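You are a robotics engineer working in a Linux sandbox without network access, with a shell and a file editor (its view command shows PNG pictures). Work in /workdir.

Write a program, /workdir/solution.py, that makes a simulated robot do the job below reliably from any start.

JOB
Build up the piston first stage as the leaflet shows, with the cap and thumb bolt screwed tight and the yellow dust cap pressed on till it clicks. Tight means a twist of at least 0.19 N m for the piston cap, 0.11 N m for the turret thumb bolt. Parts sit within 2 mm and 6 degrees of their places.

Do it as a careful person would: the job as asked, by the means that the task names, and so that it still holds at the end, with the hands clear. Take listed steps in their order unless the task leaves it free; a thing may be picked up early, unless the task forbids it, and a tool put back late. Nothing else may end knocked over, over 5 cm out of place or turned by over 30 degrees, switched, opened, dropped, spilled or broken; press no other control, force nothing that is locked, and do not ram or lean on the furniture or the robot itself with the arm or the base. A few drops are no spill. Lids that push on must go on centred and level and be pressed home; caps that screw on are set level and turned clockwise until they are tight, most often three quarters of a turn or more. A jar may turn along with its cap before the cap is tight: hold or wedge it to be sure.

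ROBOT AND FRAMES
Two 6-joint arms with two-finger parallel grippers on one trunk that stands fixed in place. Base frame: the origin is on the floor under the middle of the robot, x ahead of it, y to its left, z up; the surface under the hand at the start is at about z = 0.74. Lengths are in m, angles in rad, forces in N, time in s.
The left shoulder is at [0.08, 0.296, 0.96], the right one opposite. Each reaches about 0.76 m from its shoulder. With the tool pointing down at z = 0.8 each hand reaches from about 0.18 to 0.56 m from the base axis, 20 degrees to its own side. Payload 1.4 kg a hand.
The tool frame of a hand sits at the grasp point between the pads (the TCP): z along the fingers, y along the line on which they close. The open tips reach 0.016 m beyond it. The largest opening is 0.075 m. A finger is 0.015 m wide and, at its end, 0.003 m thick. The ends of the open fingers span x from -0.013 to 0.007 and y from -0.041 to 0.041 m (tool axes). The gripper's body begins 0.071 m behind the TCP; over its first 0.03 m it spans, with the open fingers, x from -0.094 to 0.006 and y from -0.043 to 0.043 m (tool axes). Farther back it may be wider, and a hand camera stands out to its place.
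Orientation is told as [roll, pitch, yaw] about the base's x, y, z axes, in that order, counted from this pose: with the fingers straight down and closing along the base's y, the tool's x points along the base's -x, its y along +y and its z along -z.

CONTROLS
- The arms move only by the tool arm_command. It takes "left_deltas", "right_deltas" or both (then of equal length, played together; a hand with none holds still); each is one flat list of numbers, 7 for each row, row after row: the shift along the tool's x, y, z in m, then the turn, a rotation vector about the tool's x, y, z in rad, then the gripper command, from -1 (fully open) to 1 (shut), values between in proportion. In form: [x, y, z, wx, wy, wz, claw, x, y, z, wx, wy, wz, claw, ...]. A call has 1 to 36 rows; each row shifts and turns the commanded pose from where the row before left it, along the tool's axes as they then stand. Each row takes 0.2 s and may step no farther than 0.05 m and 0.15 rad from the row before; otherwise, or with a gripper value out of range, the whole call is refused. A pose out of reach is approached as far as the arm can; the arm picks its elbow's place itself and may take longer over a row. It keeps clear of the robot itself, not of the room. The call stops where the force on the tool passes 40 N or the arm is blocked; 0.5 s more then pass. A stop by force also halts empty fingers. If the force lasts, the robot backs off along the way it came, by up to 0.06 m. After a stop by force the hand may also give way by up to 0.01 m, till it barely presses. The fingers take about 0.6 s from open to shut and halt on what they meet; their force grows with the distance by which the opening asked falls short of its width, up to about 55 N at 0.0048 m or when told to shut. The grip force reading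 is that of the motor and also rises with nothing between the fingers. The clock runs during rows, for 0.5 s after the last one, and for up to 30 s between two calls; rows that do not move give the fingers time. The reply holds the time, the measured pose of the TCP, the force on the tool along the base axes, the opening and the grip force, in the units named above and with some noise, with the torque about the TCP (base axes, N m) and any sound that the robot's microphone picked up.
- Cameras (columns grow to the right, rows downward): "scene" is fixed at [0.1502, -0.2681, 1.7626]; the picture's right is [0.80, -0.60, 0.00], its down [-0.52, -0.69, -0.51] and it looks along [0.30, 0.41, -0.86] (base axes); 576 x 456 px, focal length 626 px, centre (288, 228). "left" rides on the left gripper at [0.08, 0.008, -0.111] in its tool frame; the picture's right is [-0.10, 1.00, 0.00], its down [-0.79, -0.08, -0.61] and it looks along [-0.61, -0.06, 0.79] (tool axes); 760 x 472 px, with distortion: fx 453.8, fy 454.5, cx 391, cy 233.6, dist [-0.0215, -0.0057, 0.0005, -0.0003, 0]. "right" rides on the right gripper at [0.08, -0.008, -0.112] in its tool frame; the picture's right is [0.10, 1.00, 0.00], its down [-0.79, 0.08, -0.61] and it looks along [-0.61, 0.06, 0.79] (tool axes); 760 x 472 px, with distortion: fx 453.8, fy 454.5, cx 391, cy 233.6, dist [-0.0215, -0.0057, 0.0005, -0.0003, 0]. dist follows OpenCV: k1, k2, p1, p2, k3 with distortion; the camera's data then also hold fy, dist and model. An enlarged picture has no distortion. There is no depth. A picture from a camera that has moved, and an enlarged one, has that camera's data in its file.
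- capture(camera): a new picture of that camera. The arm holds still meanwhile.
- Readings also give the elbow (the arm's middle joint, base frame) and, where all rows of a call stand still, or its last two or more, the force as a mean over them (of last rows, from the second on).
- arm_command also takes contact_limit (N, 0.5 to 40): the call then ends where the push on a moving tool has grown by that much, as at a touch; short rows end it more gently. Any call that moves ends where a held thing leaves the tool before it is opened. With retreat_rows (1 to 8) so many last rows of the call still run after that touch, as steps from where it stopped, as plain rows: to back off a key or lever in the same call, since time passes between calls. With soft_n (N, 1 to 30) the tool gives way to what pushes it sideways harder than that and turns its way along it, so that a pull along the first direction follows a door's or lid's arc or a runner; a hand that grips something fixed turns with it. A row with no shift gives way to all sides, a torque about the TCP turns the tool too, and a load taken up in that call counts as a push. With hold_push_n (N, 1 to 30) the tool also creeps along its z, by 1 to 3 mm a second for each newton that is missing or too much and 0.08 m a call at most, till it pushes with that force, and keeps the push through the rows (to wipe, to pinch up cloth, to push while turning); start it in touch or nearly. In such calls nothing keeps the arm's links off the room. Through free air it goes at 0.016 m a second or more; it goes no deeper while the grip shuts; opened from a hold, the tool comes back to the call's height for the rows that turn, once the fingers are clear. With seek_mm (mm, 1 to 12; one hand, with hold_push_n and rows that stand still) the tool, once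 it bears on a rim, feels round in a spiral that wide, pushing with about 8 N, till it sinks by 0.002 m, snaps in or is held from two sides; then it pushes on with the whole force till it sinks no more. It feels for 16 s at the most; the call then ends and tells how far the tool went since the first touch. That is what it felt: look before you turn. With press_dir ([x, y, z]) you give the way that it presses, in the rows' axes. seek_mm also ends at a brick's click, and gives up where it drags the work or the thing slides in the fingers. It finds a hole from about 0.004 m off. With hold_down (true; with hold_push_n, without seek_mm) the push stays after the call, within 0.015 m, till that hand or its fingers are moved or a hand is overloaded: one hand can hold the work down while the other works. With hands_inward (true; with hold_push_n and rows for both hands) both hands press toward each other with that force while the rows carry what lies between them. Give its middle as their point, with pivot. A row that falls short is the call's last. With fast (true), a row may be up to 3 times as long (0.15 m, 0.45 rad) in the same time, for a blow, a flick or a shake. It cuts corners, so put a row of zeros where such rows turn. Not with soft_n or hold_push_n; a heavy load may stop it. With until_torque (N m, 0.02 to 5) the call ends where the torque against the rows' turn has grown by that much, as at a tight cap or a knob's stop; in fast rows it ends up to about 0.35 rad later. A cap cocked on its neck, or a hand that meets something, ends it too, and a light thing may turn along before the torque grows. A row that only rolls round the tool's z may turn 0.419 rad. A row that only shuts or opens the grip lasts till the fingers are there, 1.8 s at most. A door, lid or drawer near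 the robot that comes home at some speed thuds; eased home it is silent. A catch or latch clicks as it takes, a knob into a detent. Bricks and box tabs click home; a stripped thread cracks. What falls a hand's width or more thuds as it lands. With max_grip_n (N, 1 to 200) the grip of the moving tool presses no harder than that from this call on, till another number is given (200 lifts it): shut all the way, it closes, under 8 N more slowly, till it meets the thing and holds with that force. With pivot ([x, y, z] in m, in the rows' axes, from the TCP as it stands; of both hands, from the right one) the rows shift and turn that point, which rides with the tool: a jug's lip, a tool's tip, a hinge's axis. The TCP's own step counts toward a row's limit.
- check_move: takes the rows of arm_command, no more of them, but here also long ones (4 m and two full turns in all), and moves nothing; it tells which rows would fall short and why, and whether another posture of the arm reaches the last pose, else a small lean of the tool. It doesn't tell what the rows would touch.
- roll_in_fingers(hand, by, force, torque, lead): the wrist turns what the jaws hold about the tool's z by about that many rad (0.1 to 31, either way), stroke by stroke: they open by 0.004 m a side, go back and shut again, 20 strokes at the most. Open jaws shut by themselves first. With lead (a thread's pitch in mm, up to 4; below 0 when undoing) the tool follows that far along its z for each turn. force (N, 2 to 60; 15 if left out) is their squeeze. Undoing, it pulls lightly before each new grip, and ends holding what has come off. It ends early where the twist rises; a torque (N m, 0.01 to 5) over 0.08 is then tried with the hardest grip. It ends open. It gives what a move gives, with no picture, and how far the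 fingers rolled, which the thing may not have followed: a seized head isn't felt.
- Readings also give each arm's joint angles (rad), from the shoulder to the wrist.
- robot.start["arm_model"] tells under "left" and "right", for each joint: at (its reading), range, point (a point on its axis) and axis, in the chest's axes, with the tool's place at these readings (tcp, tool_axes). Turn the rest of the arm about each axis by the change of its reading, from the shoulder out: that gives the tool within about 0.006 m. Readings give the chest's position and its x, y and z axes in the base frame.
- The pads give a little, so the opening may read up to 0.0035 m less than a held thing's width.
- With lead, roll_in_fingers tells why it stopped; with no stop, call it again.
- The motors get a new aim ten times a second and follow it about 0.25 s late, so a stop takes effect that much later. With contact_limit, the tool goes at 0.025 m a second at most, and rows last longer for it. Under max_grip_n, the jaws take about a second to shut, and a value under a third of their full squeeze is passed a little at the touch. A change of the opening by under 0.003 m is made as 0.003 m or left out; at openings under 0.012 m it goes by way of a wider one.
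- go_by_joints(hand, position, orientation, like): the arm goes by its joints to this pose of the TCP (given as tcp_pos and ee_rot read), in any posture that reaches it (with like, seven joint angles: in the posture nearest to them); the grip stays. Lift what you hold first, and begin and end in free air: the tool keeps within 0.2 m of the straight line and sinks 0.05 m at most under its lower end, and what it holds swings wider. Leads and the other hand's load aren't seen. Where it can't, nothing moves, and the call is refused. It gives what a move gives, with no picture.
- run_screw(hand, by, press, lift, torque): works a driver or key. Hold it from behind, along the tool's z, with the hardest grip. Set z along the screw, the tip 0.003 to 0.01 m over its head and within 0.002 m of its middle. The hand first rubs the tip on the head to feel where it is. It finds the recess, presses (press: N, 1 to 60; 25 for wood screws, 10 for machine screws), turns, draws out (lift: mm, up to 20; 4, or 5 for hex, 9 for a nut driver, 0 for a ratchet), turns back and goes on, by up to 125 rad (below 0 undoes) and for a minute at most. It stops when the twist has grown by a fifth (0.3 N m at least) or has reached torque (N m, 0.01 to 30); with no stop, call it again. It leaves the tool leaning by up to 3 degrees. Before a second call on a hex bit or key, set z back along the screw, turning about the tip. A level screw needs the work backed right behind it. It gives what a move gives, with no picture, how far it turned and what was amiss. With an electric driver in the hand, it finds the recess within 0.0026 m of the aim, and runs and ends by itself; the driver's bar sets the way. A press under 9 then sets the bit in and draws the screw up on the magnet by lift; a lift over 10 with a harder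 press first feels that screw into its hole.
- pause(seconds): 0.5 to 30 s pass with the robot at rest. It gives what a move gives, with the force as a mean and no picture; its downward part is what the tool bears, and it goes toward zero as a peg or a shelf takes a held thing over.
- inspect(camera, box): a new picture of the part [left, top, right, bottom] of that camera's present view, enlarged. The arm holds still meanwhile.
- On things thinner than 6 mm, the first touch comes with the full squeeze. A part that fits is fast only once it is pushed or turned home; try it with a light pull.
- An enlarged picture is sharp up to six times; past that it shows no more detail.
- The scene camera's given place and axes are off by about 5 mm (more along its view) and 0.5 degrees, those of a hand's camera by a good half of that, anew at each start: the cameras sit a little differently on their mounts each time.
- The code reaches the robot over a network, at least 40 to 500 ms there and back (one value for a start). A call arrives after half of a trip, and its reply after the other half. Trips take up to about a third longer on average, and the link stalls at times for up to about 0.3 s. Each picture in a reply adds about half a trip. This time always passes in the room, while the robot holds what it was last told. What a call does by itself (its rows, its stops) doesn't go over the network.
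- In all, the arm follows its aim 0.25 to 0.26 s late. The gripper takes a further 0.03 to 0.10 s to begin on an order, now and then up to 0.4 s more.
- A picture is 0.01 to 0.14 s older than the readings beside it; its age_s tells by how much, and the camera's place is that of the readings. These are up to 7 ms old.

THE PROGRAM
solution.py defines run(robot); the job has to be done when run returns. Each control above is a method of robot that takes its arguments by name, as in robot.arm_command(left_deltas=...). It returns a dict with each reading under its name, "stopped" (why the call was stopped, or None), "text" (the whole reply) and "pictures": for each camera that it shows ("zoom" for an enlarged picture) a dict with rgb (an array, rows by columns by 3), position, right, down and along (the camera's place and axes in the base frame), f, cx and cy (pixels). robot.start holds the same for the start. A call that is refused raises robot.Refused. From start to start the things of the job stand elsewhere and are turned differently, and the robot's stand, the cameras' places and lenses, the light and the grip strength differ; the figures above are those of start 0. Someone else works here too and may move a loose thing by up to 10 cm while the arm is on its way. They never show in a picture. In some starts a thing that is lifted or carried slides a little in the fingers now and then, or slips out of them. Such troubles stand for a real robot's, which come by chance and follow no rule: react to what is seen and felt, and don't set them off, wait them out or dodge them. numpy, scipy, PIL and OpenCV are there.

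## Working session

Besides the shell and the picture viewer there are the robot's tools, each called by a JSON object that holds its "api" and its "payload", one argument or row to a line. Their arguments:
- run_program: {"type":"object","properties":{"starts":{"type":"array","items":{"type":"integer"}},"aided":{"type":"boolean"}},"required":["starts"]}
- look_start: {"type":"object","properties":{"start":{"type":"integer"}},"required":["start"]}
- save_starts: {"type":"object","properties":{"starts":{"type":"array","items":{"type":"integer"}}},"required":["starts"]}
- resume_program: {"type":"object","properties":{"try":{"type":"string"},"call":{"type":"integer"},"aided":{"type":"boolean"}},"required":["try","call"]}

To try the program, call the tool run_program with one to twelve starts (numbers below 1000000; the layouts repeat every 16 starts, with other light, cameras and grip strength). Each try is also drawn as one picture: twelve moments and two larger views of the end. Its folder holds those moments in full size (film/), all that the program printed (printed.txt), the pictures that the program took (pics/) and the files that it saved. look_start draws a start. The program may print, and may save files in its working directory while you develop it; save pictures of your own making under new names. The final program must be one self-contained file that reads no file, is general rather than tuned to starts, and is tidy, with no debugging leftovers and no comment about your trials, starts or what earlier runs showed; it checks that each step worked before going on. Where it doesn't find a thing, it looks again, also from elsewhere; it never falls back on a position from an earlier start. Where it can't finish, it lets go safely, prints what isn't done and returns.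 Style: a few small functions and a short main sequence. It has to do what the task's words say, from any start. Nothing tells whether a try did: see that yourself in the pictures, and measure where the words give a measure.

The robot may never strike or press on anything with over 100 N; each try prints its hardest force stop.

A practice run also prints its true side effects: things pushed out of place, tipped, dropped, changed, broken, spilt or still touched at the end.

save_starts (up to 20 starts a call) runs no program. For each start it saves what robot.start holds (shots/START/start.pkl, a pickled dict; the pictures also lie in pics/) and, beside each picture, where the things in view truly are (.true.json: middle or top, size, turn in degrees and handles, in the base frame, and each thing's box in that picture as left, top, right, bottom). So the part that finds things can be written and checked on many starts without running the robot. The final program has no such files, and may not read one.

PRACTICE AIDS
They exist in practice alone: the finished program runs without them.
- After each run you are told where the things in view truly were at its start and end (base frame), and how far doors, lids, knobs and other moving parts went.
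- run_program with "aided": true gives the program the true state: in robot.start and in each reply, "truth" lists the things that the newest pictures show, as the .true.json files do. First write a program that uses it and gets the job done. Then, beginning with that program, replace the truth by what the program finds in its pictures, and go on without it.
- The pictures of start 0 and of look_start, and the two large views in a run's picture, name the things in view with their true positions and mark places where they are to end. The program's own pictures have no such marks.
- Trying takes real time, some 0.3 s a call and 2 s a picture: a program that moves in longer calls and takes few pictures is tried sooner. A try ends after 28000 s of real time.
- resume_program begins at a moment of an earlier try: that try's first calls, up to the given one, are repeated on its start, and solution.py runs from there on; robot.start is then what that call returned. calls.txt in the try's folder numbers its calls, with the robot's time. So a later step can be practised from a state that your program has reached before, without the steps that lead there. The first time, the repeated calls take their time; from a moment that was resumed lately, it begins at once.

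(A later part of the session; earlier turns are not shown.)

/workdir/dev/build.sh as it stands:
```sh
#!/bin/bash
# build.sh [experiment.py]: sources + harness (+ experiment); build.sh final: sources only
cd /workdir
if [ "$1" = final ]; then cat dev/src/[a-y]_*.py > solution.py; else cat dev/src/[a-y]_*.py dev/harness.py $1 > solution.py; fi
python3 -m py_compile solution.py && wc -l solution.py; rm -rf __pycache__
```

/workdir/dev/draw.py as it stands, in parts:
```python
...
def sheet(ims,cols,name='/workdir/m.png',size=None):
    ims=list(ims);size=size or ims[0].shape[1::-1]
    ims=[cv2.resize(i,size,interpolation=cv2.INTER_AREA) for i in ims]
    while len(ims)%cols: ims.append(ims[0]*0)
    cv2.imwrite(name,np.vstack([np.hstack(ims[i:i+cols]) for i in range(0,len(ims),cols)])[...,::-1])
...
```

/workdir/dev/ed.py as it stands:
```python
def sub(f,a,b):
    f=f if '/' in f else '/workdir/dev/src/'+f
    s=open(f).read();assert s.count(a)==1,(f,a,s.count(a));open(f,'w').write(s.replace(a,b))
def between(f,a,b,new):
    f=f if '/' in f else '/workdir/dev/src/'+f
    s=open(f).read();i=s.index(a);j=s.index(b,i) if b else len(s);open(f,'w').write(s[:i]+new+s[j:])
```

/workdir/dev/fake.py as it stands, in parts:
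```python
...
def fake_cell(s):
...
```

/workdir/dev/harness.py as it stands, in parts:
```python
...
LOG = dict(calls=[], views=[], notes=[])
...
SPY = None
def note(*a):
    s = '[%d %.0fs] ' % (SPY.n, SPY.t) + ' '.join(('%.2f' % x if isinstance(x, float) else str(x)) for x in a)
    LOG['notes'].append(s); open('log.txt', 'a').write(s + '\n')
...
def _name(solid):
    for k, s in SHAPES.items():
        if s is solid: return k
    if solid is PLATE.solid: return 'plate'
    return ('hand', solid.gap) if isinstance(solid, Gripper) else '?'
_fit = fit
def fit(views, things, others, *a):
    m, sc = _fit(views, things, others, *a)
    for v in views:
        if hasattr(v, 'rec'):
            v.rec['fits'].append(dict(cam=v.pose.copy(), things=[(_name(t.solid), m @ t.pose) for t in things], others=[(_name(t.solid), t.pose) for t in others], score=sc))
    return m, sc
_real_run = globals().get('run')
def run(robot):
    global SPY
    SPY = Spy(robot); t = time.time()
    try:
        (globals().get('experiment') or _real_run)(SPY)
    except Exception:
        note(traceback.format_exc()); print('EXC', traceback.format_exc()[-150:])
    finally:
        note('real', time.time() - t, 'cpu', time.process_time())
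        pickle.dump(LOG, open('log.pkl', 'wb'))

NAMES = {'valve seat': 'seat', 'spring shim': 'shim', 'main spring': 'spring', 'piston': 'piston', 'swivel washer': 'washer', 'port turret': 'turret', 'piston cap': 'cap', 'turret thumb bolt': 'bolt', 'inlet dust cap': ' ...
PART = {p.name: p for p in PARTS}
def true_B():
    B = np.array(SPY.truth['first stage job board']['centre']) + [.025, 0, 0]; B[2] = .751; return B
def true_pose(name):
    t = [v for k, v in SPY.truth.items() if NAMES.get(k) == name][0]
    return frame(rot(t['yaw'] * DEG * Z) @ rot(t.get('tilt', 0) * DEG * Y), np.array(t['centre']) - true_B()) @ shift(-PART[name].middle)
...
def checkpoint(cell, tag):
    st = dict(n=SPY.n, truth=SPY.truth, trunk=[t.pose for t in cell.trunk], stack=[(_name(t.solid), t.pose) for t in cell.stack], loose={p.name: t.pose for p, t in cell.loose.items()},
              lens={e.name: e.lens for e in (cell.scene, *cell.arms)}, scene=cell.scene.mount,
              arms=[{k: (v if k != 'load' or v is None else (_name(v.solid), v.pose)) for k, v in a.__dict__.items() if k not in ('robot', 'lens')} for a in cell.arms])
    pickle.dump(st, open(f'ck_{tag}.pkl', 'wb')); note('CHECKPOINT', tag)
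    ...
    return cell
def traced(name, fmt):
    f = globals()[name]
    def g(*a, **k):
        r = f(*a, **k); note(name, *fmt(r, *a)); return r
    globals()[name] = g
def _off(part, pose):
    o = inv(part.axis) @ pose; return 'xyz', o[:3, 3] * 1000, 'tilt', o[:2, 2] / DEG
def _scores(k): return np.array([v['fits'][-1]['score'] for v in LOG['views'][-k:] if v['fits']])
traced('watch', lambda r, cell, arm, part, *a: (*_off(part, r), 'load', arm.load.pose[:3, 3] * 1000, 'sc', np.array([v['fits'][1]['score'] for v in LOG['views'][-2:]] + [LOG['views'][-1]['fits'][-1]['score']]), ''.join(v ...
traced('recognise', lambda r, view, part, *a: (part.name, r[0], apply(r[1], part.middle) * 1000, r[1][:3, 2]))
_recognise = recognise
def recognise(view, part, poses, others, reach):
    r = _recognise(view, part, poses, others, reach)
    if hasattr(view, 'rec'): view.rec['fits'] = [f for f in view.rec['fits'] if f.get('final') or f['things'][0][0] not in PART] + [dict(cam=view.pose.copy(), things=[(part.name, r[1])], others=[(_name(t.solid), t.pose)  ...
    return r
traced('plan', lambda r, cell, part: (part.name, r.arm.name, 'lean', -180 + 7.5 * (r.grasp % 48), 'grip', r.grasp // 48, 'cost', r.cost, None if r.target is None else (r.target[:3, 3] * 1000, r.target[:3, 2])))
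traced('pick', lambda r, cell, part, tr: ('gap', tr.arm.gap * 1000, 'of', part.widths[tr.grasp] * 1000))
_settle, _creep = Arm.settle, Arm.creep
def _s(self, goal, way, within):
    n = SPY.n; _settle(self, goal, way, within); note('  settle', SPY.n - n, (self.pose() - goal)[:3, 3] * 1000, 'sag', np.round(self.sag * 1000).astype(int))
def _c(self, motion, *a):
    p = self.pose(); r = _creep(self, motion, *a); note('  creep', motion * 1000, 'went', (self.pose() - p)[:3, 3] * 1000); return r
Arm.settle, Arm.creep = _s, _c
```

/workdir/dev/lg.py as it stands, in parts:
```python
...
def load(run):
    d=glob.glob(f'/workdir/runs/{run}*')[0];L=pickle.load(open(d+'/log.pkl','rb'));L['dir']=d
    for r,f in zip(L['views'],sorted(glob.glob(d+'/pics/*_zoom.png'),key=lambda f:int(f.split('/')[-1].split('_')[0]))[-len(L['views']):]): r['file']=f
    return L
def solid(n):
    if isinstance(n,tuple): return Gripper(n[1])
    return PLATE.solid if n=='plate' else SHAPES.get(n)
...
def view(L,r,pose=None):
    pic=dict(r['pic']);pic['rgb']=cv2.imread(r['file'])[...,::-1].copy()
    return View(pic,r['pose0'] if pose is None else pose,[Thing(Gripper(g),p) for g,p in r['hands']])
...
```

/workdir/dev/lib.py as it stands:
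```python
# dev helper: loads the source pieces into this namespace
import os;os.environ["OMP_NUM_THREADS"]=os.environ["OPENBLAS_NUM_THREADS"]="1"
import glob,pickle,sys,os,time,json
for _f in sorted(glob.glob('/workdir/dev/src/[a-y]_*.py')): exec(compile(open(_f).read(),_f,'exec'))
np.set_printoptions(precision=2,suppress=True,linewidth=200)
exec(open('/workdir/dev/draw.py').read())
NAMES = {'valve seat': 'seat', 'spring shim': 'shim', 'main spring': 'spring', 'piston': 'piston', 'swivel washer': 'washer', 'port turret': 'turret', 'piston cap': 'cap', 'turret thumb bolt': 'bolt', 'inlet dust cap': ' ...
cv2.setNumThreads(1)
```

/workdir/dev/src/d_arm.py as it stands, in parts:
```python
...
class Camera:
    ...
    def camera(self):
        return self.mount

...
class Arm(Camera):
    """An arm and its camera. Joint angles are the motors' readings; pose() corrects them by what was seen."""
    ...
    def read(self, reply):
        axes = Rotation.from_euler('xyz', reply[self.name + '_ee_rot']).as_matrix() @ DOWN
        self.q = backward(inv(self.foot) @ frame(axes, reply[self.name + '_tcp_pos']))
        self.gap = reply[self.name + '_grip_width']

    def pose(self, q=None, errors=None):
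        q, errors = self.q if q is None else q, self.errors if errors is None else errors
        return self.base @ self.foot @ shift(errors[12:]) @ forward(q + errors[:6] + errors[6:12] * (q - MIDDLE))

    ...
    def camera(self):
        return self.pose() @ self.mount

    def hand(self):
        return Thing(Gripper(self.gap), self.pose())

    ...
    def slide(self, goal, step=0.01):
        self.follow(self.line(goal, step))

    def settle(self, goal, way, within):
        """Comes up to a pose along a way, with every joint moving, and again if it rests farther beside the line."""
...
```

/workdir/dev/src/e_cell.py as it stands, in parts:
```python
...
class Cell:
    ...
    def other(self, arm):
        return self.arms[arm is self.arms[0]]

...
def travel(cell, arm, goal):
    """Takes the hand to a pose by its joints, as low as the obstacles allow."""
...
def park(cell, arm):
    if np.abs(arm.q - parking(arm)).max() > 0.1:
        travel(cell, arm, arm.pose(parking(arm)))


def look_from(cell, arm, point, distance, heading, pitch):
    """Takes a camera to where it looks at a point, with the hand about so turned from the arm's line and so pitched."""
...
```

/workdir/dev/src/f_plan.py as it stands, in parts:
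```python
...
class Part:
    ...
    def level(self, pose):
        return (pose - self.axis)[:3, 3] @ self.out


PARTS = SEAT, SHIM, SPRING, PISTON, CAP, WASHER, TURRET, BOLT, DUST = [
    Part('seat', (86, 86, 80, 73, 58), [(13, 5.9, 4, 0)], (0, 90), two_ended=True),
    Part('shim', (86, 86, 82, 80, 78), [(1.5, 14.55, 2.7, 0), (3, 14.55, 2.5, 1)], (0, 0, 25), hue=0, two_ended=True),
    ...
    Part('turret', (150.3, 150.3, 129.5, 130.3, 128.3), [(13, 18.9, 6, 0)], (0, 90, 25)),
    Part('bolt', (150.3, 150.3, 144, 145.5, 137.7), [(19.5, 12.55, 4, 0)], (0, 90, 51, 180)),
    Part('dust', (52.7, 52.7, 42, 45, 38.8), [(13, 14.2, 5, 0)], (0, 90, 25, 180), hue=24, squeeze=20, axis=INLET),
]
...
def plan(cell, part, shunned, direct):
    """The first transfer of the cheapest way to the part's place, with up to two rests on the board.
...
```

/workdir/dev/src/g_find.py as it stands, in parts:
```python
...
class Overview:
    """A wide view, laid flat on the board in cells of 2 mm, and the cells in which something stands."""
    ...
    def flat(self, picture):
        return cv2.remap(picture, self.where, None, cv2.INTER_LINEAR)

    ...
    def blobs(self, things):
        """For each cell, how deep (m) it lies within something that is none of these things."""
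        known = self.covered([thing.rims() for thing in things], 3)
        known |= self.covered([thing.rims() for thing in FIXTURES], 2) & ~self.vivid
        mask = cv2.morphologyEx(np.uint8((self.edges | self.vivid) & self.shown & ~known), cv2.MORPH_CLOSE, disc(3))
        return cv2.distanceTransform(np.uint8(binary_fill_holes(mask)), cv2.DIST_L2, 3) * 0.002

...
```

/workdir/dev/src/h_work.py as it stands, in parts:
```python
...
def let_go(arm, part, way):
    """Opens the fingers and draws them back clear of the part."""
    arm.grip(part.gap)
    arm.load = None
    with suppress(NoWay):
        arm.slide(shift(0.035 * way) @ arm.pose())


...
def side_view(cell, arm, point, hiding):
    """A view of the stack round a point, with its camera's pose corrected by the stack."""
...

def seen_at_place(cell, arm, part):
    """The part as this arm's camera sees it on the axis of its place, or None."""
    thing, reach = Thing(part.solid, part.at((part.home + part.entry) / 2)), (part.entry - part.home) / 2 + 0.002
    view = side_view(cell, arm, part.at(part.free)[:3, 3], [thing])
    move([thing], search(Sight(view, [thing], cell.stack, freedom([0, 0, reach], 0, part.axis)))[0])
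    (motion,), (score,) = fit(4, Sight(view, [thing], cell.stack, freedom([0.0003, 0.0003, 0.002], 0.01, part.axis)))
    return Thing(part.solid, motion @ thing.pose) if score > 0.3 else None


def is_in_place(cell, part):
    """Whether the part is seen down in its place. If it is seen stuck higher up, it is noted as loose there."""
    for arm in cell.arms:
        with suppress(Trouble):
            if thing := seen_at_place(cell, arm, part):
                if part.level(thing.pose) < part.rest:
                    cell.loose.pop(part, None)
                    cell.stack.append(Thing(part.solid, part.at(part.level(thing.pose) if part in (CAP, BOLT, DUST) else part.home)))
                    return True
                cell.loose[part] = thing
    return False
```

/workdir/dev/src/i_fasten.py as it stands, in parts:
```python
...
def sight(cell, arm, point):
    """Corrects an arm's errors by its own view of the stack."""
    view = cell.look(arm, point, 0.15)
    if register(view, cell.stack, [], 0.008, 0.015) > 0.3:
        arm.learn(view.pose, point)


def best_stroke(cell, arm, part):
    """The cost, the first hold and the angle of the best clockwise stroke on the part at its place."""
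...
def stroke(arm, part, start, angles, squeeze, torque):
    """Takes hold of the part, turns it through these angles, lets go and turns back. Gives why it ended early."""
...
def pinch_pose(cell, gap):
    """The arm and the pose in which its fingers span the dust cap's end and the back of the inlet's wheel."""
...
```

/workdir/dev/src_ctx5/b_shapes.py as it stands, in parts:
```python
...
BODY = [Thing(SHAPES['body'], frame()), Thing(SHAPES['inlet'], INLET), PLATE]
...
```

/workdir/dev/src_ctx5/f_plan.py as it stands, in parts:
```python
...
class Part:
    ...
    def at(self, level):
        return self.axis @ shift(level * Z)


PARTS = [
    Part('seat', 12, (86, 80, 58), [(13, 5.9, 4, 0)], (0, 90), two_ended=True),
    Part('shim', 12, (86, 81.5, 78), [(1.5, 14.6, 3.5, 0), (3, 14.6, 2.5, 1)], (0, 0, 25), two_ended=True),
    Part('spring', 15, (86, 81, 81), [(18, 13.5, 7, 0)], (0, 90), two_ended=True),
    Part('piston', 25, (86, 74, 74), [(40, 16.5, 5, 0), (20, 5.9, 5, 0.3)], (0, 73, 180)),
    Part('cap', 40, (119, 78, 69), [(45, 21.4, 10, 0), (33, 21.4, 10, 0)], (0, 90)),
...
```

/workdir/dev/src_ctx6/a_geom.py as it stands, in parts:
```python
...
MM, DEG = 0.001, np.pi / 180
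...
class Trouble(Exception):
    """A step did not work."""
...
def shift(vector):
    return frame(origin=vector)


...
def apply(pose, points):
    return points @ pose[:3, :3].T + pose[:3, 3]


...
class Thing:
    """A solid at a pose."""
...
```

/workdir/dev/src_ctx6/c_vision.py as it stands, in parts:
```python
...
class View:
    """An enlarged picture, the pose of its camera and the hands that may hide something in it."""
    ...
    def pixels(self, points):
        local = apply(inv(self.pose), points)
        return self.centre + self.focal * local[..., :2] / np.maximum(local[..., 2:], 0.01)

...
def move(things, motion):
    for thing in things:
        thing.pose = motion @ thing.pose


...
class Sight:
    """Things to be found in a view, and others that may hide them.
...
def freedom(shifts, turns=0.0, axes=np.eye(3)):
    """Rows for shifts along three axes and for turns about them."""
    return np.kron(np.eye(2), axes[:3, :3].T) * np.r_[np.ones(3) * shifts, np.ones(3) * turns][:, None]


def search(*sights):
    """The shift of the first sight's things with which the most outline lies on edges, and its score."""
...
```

```bash
cd /workdir; cat > /tmp/ed2.py <<'E'
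exec(open('/workdir/dev/ed.py').read())
H='/workdir/dev/harness.py'
between(H,'_fit = fit','_real_run =','''_fit = fit
def fit(width, *sights, **k):
    ms, scs = _fit(width, *sights, **k)
    for s, m, sc in zip(sights, ms, scs):
        if hasattr(s.view, 'rec'):
            s.view.rec['fits'].append(dict(cam=s.view.pose.copy(), things=[(_name(t.solid), m @ t.pose) for t in s.things], others=[(_name(t.solid), t.pose) for t in s.others], score=sc))
    return ms, scs
''')
between(H,'def traced(',None,'''def traced(name, fmt):
    f = globals()[name]
    def g(*a, **k):
        r = f(*a, **k); note(name, *fmt(r, *a)); return r
    globals()[name] = g
def _off(part, pose):
    o = inv(part.axis) @ pose; return 'xyz', o[:3, 3] * 1000, 'tilt', o[:2, 2] / DEG
def _lean(g): return np.arctan2(-g[0, 2], -g[2, 2]) / DEG
def _true(part):
    try: p = true_pose(part.name); return apply(p, part.middle) * 1000
    except Exception: return np.zeros(3)
_fit_held = fit_held; HELD = []
def fit_held(*a):
    r = _fit_held(*a); HELD.append(r[0]); return r
def _w(r, cell, arm, part, *a):
    sc = np.array(HELD); HELD.clear()
    return (*_off(part, r), 'load', arm.load.pose[:3, 3] * 1000, '%.0f' % _lean(inv(arm.load.pose)), 'sc', sc, 'err', np.round(apply(r, part.middle) * 1000 - _true(part), 1) if SPY.truth else '')
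traced('watch', _w)
_recognise = recognise
def recognise(view, part, poses, others, reach):
    r = _recognise(view, part, poses, others, reach)
    if hasattr(view, 'rec'): view.rec['fits'] = [f for f in view.rec['fits'] if f.get('final') or f['things'][0][0] not in PART] + [dict(cam=view.pose.copy(), things=[(part.name, r[1])], others=[(_name(t.solid), t.pose) for t in others], score=r[0], final=True)]
    view.rec['loose'] = [(_name(t.solid), t.pose) for t in others]
    m = apply(r[1], part.middle) * 1000
    note('  recognise', part.name, r[0], np.round(m), r[1][:3, 2], 'err', np.round(m - _true(part), 1) if SPY.truth else '')
    return r
traced('plan', lambda r, cell, part, *a: (part.name, r.arm.name, 'lean %.0f' % _lean(part.grasps[r.grasp]), 'w %.0f' % (1000 * part.widths[r.grasp]), 'cost', r.cost, None if r.target is None else (r.target[:3, 3] * 1000, r.target[:3, 2])))
traced('pick', lambda r, cell, part, tr: ('gap', tr.arm.gap * 1000, 'of', part.widths[tr.grasp] * 1000))
traced('seen_at_place', lambda r, cell, arm, part: (part.name, arm.name, r and part.level(r.pose) * 1000, 'sc', LOG['views'][-1]['fits'][-1]['score'], 'true', _true(part) - 1000 * part.solid.height / 2 * part.out))
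def _yaw(name):
    return [t.get('yaw') for n, t in SPY.truth.items() if NAMES.get(n) == name]
traced('stroke', lambda r, arm, part, start, angles, sq, tq: (part.name, sq, tq, '%.0f of %.0f' % (r[0] / DEG, angles[-1] / DEG), r[1][11:60], [(c['reply'][arm.name + '_wrist_torque'][2], c['reply'][arm.name + '_grip_width'], c['reply'][arm.name + '_finger_force']) for c in LOG['calls'][-4:-2]]))
traced('sight', lambda r, cell, arm, p: (LOG['views'][-1]['fits'][-1]['score'], (LOG['views'][-1]['fits'][-1]['cam'] - LOG['views'][-1]['pose0'])[:3, 3] * 1000, 'yaws', _yaw('body'), _yaw('cap'), _yaw('bolt')))
traced('survey', lambda r, cell, parts: ('missing', [p.name for p in parts if p not in cell.loose]))
traced('set_down', lambda r, cell, arm, part, t: (part.name,))
traced('put_away', lambda r, cell, arm, part: (part.name,))
traced('press', lambda r, cell, part: ([(c['reply'].get('left_grip_width'), c['reply'].get('right_grip_width')) for c in LOG['calls'][-3:-2]],))
_look_over = look_over
def look_over(cell, arm, missing, middle):
    note('station', arm.name, middle, [p.name for p in missing]); n = len(LOG['views']); known = [(_name(t.solid), t.pose) for t in cell.loose.values()]
    _look_over(cell, arm, missing, middle); LOG['views'][n].update(station=True, known=known, stack=[(_name(t.solid), t.pose) for t in cell.stack])
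_mount = mount
def mount(cell, part):
    _mount(cell, part); checkpoint(cell, part.name)
_print = print
def print(*a): note('PRINT', *a); _print(*a)
_settle, _creep, _order = Arm.settle, Arm.creep, Arm.order
def _s(self, goal, way, within):
    n = SPY.n; _settle(self, goal, way, within); note('  settle', SPY.n - n, (self.pose() - goal)[:3, 3] * 1000)
def _c(self, motion, *a):
    p = self.pose(); r = _creep(self, motion, *a); note('  creep', motion * 1000, 'went', (self.pose() - p)[:3, 3] * 1000); return r
def _o(self, control, **k):
    r = _order(self, control, **k); x = [l for l in r['text'].split('\\n') if not l.startswith(('left', 'right', 'chest', 'time_s', 'truth', 'stops so'))]
    if x: note('  !', *x)
    return r
Arm.settle, Arm.creep, Arm.order = _s, _c, _o
''')
sub(H,"note(traceback.format_exc()); print('EXC', traceback.format_exc()[-150:])","note(traceback.format_exc()); print('EXC', traceback.format_exc()[-100:])")
sub('h_work.py',"                cell.loose[part] = thing\n    return False","                cell.loose[part] = thing\n    return part is SEAT and part not in cell.loose")
E
python3 /tmp/ed2.py; cat > dev/t19.py <<'E'
# offline: seen_at_place on run 017 'seen' views (positives) and with the next part (negatives)
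from lg import *
import lib
TRUE=dict(seat=58,shim=78,spring=81,piston=74,cap=68.3,washer=125,turret=128)
P={p.name:p for p in PARTS}
class C:
    def look(s,eye,point,span): return view(s.L,s.r)
def nomove(*a): raise Trouble('no move')
lib.look_from=nomove
_fit=lib.fit;SC=[]
def f2(*a,**k):
    r=_fit(*a,**k);SC.append(r[1][0]);return r
lib.fit=f2
class A: name='x';q=np.ones(6)
for s in (32,33,35,36,37,38,39,40,43,45,47):
    L=load('017_start%d'%s);ns={int(l[1:].split()[0]):l for l in L['notes'] if '] seen' in l};cnt={}
    for r in L['views']:
        if r['n'] in ns:
            name=r['fits'][-1]['things'][0][0];cnt[name]=cnt.get(name,0)+1
            if cnt[name]>3: continue
            true=[l for l in L['notes'] if l.startswith('[%d '%r['n']) and 'TRUE '+name in l][0].split('z [')[-1]
            c=C();c.L,c.r=L,r;k=PARTS.index(P[name]);out=[]
            for j in (k,k+1):
                if j>7 and j!=k: continue
                c.stack=list(BODY)+([Thing(p.solid,p.at(p.home)) for p in PARTS[:j]] if s not in (32,33,38) else [])
                if j>k and name=='cap': c.stack[-1].pose=CAP.at(float(true.split()[0].strip('.'))*MM)
                try: t=seen_at_place(c,A(),PARTS[j]);out+=[PARTS[j].name,t and '%.1f'%(1000*PARTS[j].level(t.pose)),'%.2f'%SC[-1]]
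                except Trouble as e: out+=[PARTS[j].name,'nobody']
            print(s,r['n'],'%.0f'%(np.arccos(-r['pose0'][2,2])/DEG),true[:5],*out)
E
cd dev; python3 t19.py | column -c 200
```

```text
bash: column: command not found
Exception ignored on flushing sys.stdout:
BrokenPipeError: [Errno 32] Broken pipe
```

```bash
cd /workdir/dev; python3 t19.py | paste - - | cut -c1-170
```

```text
32 140 72 31. 6 dust 42.1 0.45	32 141 54 31. 6 dust 42.5 0.49
32 175 98 33. 6 dust 38.6 0.55	33 98 91 30. 7 dust 41.2 0.53
33 99 38 30. 7 dust 42.1 0.64	33 123 98 30. 7 dust 38.7 0.62
35 71 90 58. 7 seat None 0.00 shim None 0.17	35 72 76 58. 7 seat None 0.29 shim None 0.10
36 71 91 58. 7 seat None 0.00 shim None 0.17	36 72 57 58. 7 seat 72.2 0.39 shim None 0.19
37 58 91 58. 7 seat None 0.00 shim None 0.14	37 59 37 58. 7 seat 74.9 0.34 shim None 0.25
37 91 81 78. 8 shim 77.9 0.36 spring None 0.12	37 92 39 78. 8 shim 77.1 0.56 spring None 0.13
37 123 81  81.  spring 81.1 0.55 piston None 0.19	37 124 29  81.  spring 79.2 0.58 piston None 0.17
37 155 91  74.  piston 73.9 0.66 cap None 0.19	37 156 54  74.  piston 73.1 0.71 cap None 0.13
37 239 88  72.  cap nobody washer None 0.00	37 243 47  72.  cap 72.5 0.47 washer None 0.00
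37 252 47  71.  cap 70.8 0.53 washer None 0.13	38 83 82 32. 6 dust 43.4 0.33
38 84 89 32. 6 dust 45.3 0.44	38 107 99 33. 6 dust 38.7 0.63
39 87 91 58. 7 seat None 0.00 shim None 0.19	39 88 60 58. 7 seat None 0.22 shim None 0.17
39 152 91 77. 9 shim None 0.27 spring None 0.08	39 153 60 77. 9 shim None 0.17 spring None 0.07
39 209 91  78.  spring 77.5 0.37 piston None 0.08	39 210 68  78.  spring 78.3 0.59 piston None 0.11
39 261 91  74.  piston 73.8 0.64 cap None 0.16	39 262 69  74.  piston nobody cap nobody
39 331 106  72.  cap nobody washer 126.0 0.77	39 335 53  72.  cap 71.9 0.49 washer None 0.00
39 344 53  72.  cap 71.6 0.58 washer None 0.11	39 471 93 125.  washer 124.8 0.41 turret None 0.23
39 472 53 125.  washer 125.5 0.61 turret None 0.16	39 510 93 128.  turret 128.6 0.58 bolt None 0.10
39 511 53 128.  turret 128.9 0.58 bolt None 0.14	39 573 54 144.  bolt 145.2 0.66
39 577 68 144.  bolt nobody	39 586 68 144.  bolt 144.1 0.68
40 128 91 58. 7 seat 69.5 0.56 shim None 0.27	40 129 58 58. 7 seat 70.7 0.37 shim None 0.00
43 118 90 58. 7 seat None 0.00 shim None 0.19	43 119 74 58. 7 seat 69.2 0.34 shim None 0.00
43 186 50  9. 1 shim nobody spring nobody	43 187 76  9. 1 shim None 0.21 spring None 0.25
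43 257 89  78.  spring 79.7 0.38 piston None 0.14	43 258 73  78.  spring 81.5 0.32 piston None 0.12
43 312 90  74.  piston 73.6 0.64 cap None 0.16	43 313 76  74.  piston nobody cap nobody
43 421 90  72.  cap nobody washer None 0.12	43 425 90  72.  cap nobody washer None 0.00
43 434 90  71.  cap nobody washer 125.0 0.67	43 596 93 125.  washer 122.6 0.37 turret None 0.13
43 597 77 125.  washer 124.8 0.50 turret None 0.17	43 643 93 128.  turret 128.6 0.51 bolt None 0.10
43 644 77 128.  turret nobody bolt None 0.13	43 766 81 144.  bolt 143.7 0.69
43 770 98 144.  bolt nobody	43 779 99 144.  bolt 143.7 0.79
45 68 81 58. 7 seat 69.4 0.61 shim None 0.00	45 69 30 58. 7 seat 59.0 0.34 shim None 0.29
45 103 81 78. 8 shim 77.4 0.32 spring None 0.08	45 104 39 78. 8 shim 77.2 0.57 spring None 0.14
45 162 91  81.  spring 80.7 0.47 piston None 0.14	45 163 53  81.  spring 81.0 0.48 piston None 0.13
45 219 91  74.  piston 74.0 0.57 cap 113.1 0.33	45 220 53  74.  piston 73.2 0.70 cap None 0.08
45 261 101  72.  cap nobody washer None 0.00	45 265 55  72.  cap nobody washer None 0.08
45 274 55  72.  cap 72.1 0.52 washer None 0.13	47 70 91 58. 7 seat 69.4 0.66 shim None 0.16
47 71 67 58. 7 seat None 0.00 shim None 0.12	
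```

```bash
cd /workdir; cat > /tmp/ed3.py <<'E'
exec(open('/workdir/dev/ed.py').read())
between('h_work.py','def seen_at_place(',None,'''def seen_at_place(cell, arm, part):
    """The level at which this arm's camera sees the part on the axis of its place, and how well it matches."""
    view = side_view(cell, arm, part.at(part.free)[:3, 3], [Thing(part.solid, part.at(part.home))])
    thing, reach = Thing(part.solid, part.at((part.home + part.entry) / 2)), (part.entry - part.home) / 2 + 0.002
    move([thing], search(Sight(view, [thing], cell.stack, freedom([0, 0, reach], 0, part.axis)))[0])
    (motion,), (score,) = fit(4, Sight(view, [thing], cell.stack, freedom([0.0003, 0.0003, 0.002], 0.01, part.axis)))
    return part.level(motion @ thing.pose), score


def is_in_place(cell, part):
    """Whether the part is down in its place; then it joins the stack. Seen stuck higher up, it is noted as loose."""
    for arm in cell.arms:
        with suppress(Trouble):
            level, score = seen_at_place(cell, arm, part)
            if level < part.rest and score > 0.3:
                break
            if score > 0.4:
                cell.loose[part] = Thing(part.solid, part.at(level))
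    else:
        if part is not SEAT or part in cell.loose:  # the bore hides the seat from most views
            return False
    cell.loose.pop(part, None)
    cell.stack.append(Thing(part.solid, part.at(level if part in (CAP, BOLT, DUST) else part.home)))
    return True


''')
sub('f_plan.py',"(86, 86, 80, 73, 58)","(86, 86, 80, 76.5, 58)")
sub('f_plan.py',"144, 145.5, 137.7","144, 146.5, 137.7")
sub('f_plan.py',"42, 45, 38.8","42, 45.5, 38.8")
sub('/workdir/dev/harness.py',"r and part.level(r.pose) * 1000, 'sc', LOG['views'][-1]['fits'][-1]['score'],","r[0] * 1000, 'sc', r[1],")
E
python3 /tmp/ed3.py; cat > dev/t20.py <<'E'
from lg import *
import lib
exec(open('/workdir/dev/fake.py').read())
ims=[]
for s in (0,3,12):
    cell,B=fake_cell(s);truth=dict(cell.loose);cell.loose={}
    for a in cell.arms: a.read(a.robot.start)
    arm=cell.arms[0]
    def look(eye,point,span):
        p=dict(eye.lens)
        if span<1:
            v=View(p,eye.camera(),[]);c=v.pixels(np.array(point));k=3;p['rgb']=cv2.resize(cv2.getRectSubPix(p['rgb'],(253,157),tuple(map(float,c))),None,fx=k,fy=k,interpolation=cv2.INTER_CUBIC)
            p['cx'],p['cy'],p['f']=(p['cx']-c[0]+126)*k,(p['cy']-c[1]+78)*k,p['f']*k
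        return View(p,eye.camera(),[a.hand() for a in cell.arms])
    cell.look=look;t=time.time()
    ov=Overview(look(arm,0,1));d=ov.blobs(cell.stack);print('ov',time.time()-t)
    ims+=[ov.flat(ov.view.rgb),cv2.cvtColor(np.uint8(np.clip(d*20000+50*ov.shown,0,255)),cv2.COLOR_GRAY2RGB)]
    missing=list(PARTS);look_over(cell,arm,missing,0*Z);print(s,time.time()-t,{p.name:np.round((apply(th.pose,p.middle)-apply(truth[p].pose,p.middle))*1000) if p in truth else '?' for p,th in cell.loose.items()})
    cell.loose=truth
    for p in (CAP,SHIM):
        t=time.time();tr=plan(cell,p,np.zeros((2,len(p.grasps))),p is SHIM);print(p.name,tr.cost,tr.target is None,time.time()-t)
    print([(best_stroke(cell,a,p)[0],best_stroke(cell,a,p)[2]/DEG) for a in cell.arms for p in (CAP,BOLT)],pinch_pose(cell,.045)[0].name)
sheet(ims,2,size=(860,380))
E
cd dev; python3 t20.py
```

```text
ov 0.027411460876464844
0 82.89334654808044 {'turret': array([-2.,  1., -3.]), 'piston': array([-8.,  4., -1.]), 'shim': array([-8.,  2., -8.]), 'seat': array([-6.,  1.,  0.]), 'spring': array([-26.,   5.,  -1.]), 'bolt': array([-127.,  -29.,   16.])}
cap 1.728244096818195 False 1.3212547302246094
shim 0.4322800483070064 True 0.14498114585876465
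[(np.float64(0.8993483847772753), 119.99999999999999), (np.float64(0.9970275074122807), 105.0), (np.float64(1.1431216873678347), 105.0), (np.float64(1.177201132690457), 105.0)] right
ov 0.022890090942382812
3 90.527188539505 {'piston': array([ 2., -1.,  0.]), 'seat': array([-6.,  5.,  0.])}
cap 2.2742385689296407 False 1.4202179908752441
shim 0.49917253386411564 True 0.14613938331604004
[(np.float64(0.9579280561474725), 119.99999999999999), (np.float64(1.051960801299341), 119.99999999999999), (np.float64(1.0677628593081505), 105.0), (np.float64(1.1342413423930857), 105.0)] right
ov 0.020656347274780273
12 36.0336229801178 {'washer': array([ -7., -17.,   2.]), 'cap': array([ -1., -13.,   0.]), 'spring': array([ 209., -322.,   -1.]), 'shim': array([-2., -9., -0.])}
cap 1.6901814218681492 False 1.899449110031128
shim 0.23102309477566 True 0.272064208984375
[(np.float64(0.7809034910627257), 135.0), (np.float64(0.9086934594152782), 105.0), (np.float64(0.527681238239268), 165.0), (np.float64(0.7077609884281447), 135.0)] left
```

View /workdir/m.png

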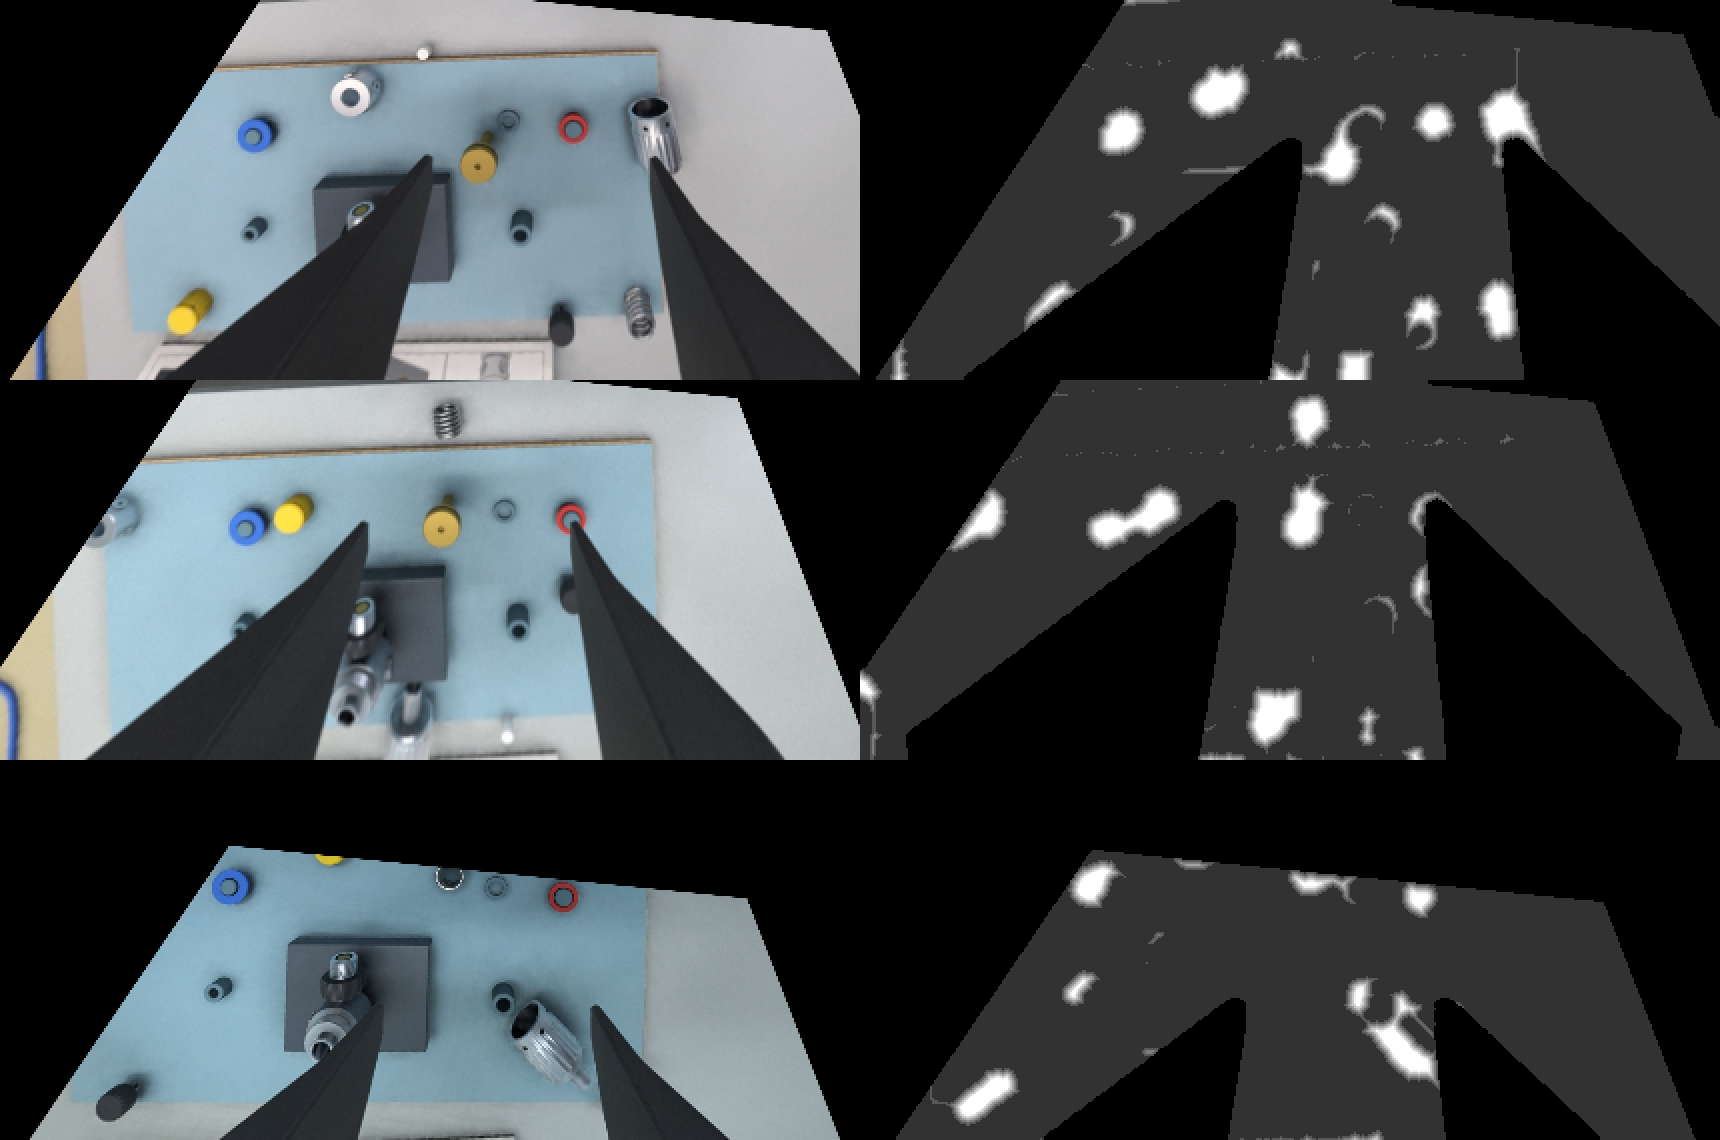

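```bash
cd /workdir; cat > dev/e8.py <<'E'
START = int(os.getcwd().split('start')[-1])
_survey = survey
def record(cell):
    for x, y, heading in ((-0.06, 0.2, 0), (0.04, 0.11, -0.7), (-0.06, 0.33, 0.3), (-0.06, -0.17, 0), (0.04, -0.11, -0.7), (-0.13, -0.06, -0.5)):
        arm, middle = cell.arms[y < 0], np.array([x, y, 0])
        with suppress(NoWay):
            park(cell, cell.other(arm)); look_from(cell, arm, middle, 0.33, heading * arm.side, 0.15)
            ov = Overview(cell.look(arm, middle, 1)); LOG['views'][-1].update(station=True); tried = 0
            for k in range(12):
                depth = ov.blobs(cell.stack) * (tried == 0)
                if depth.max() < 0.004: break
                point = Overview.PLACES[np.unravel_index(depth.argmax(), depth.shape)]
                tried = tried + (norm(Overview.PLACES - point, axis=-1) < depth.max() + 0.012)
                cell.look(arm, point, 0.06 + 2.5 * depth.max()); LOG['views'][-1].update(blob=depth.max())
            note('station', x, y, k)
def survey(cell, parts):
    if len(parts) > 1:
        record(cell); LOG['survey_truth'] = dict(SPY.truth); LOG['B'] = true_B(); note('origin err', (inv(cell.arms[0].base)[:3, 3] - true_B()) * 1000)
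        for p in PARTS: cell.loose[p] = Thing(p.solid, true_pose(p.name))
        checkpoint(cell, 'setup')
    else:
        for a in cell.arms: park(cell, a)
        for a in cell.arms:
            with suppress(NoWay):
                look_from(cell, a, np.array([-0.06, 0.17 * a.side, 0]), 0.33, 0, 0.15); cell.look(a, (-0.06, 0.17 * a.side, 0), 1); park(cell, a)
        cell.look(cell.scene, (0, 0, 0), 1); p = parts[0]; pose = true_pose(p.name); note('TRUTH SURVEY', p.name, pose[:3, 3] * 1000, pose[:3, 2])
        if pose[2, 3] < -0.05: raise RuntimeError('on the floor')
        if norm((inv(p.axis) @ pose)[:2, 3]) > 0.006: cell.loose[p] = Thing(p.solid, pose)
_carry = carry
def carry(*a, **k):
    if SPY.t > 1150: raise RuntimeError('too long')
    return _carry(*a, **k)
_screw = screw
def screw(cell, part, **k):
    _screw(cell, part, **k)
    if part is BOLT and START % 3 == 0:
        _, hold, angle, arm = min(((*best_stroke(cell, arm, part), arm) for arm in cell.arms), key=lambda option: option[0]); pose = cell.stack[-1].pose
        travel(cell, arm, shift(0.035 * Z) @ pose @ hold); arm.slide(pose @ hold); arm.settle(pose @ hold, -Z, 0.0015)
        for tq in (0.33, 0.42, 0.52):
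            stroke(arm, part, pose @ hold, np.arange(0, 0.4, 0.02), 200, tq); sight(cell, arm, pose[:3, 3])
        let_go(arm, part, Z)
E
dev/build.sh dev/e8.py
```

```text
1581 solution.py
```

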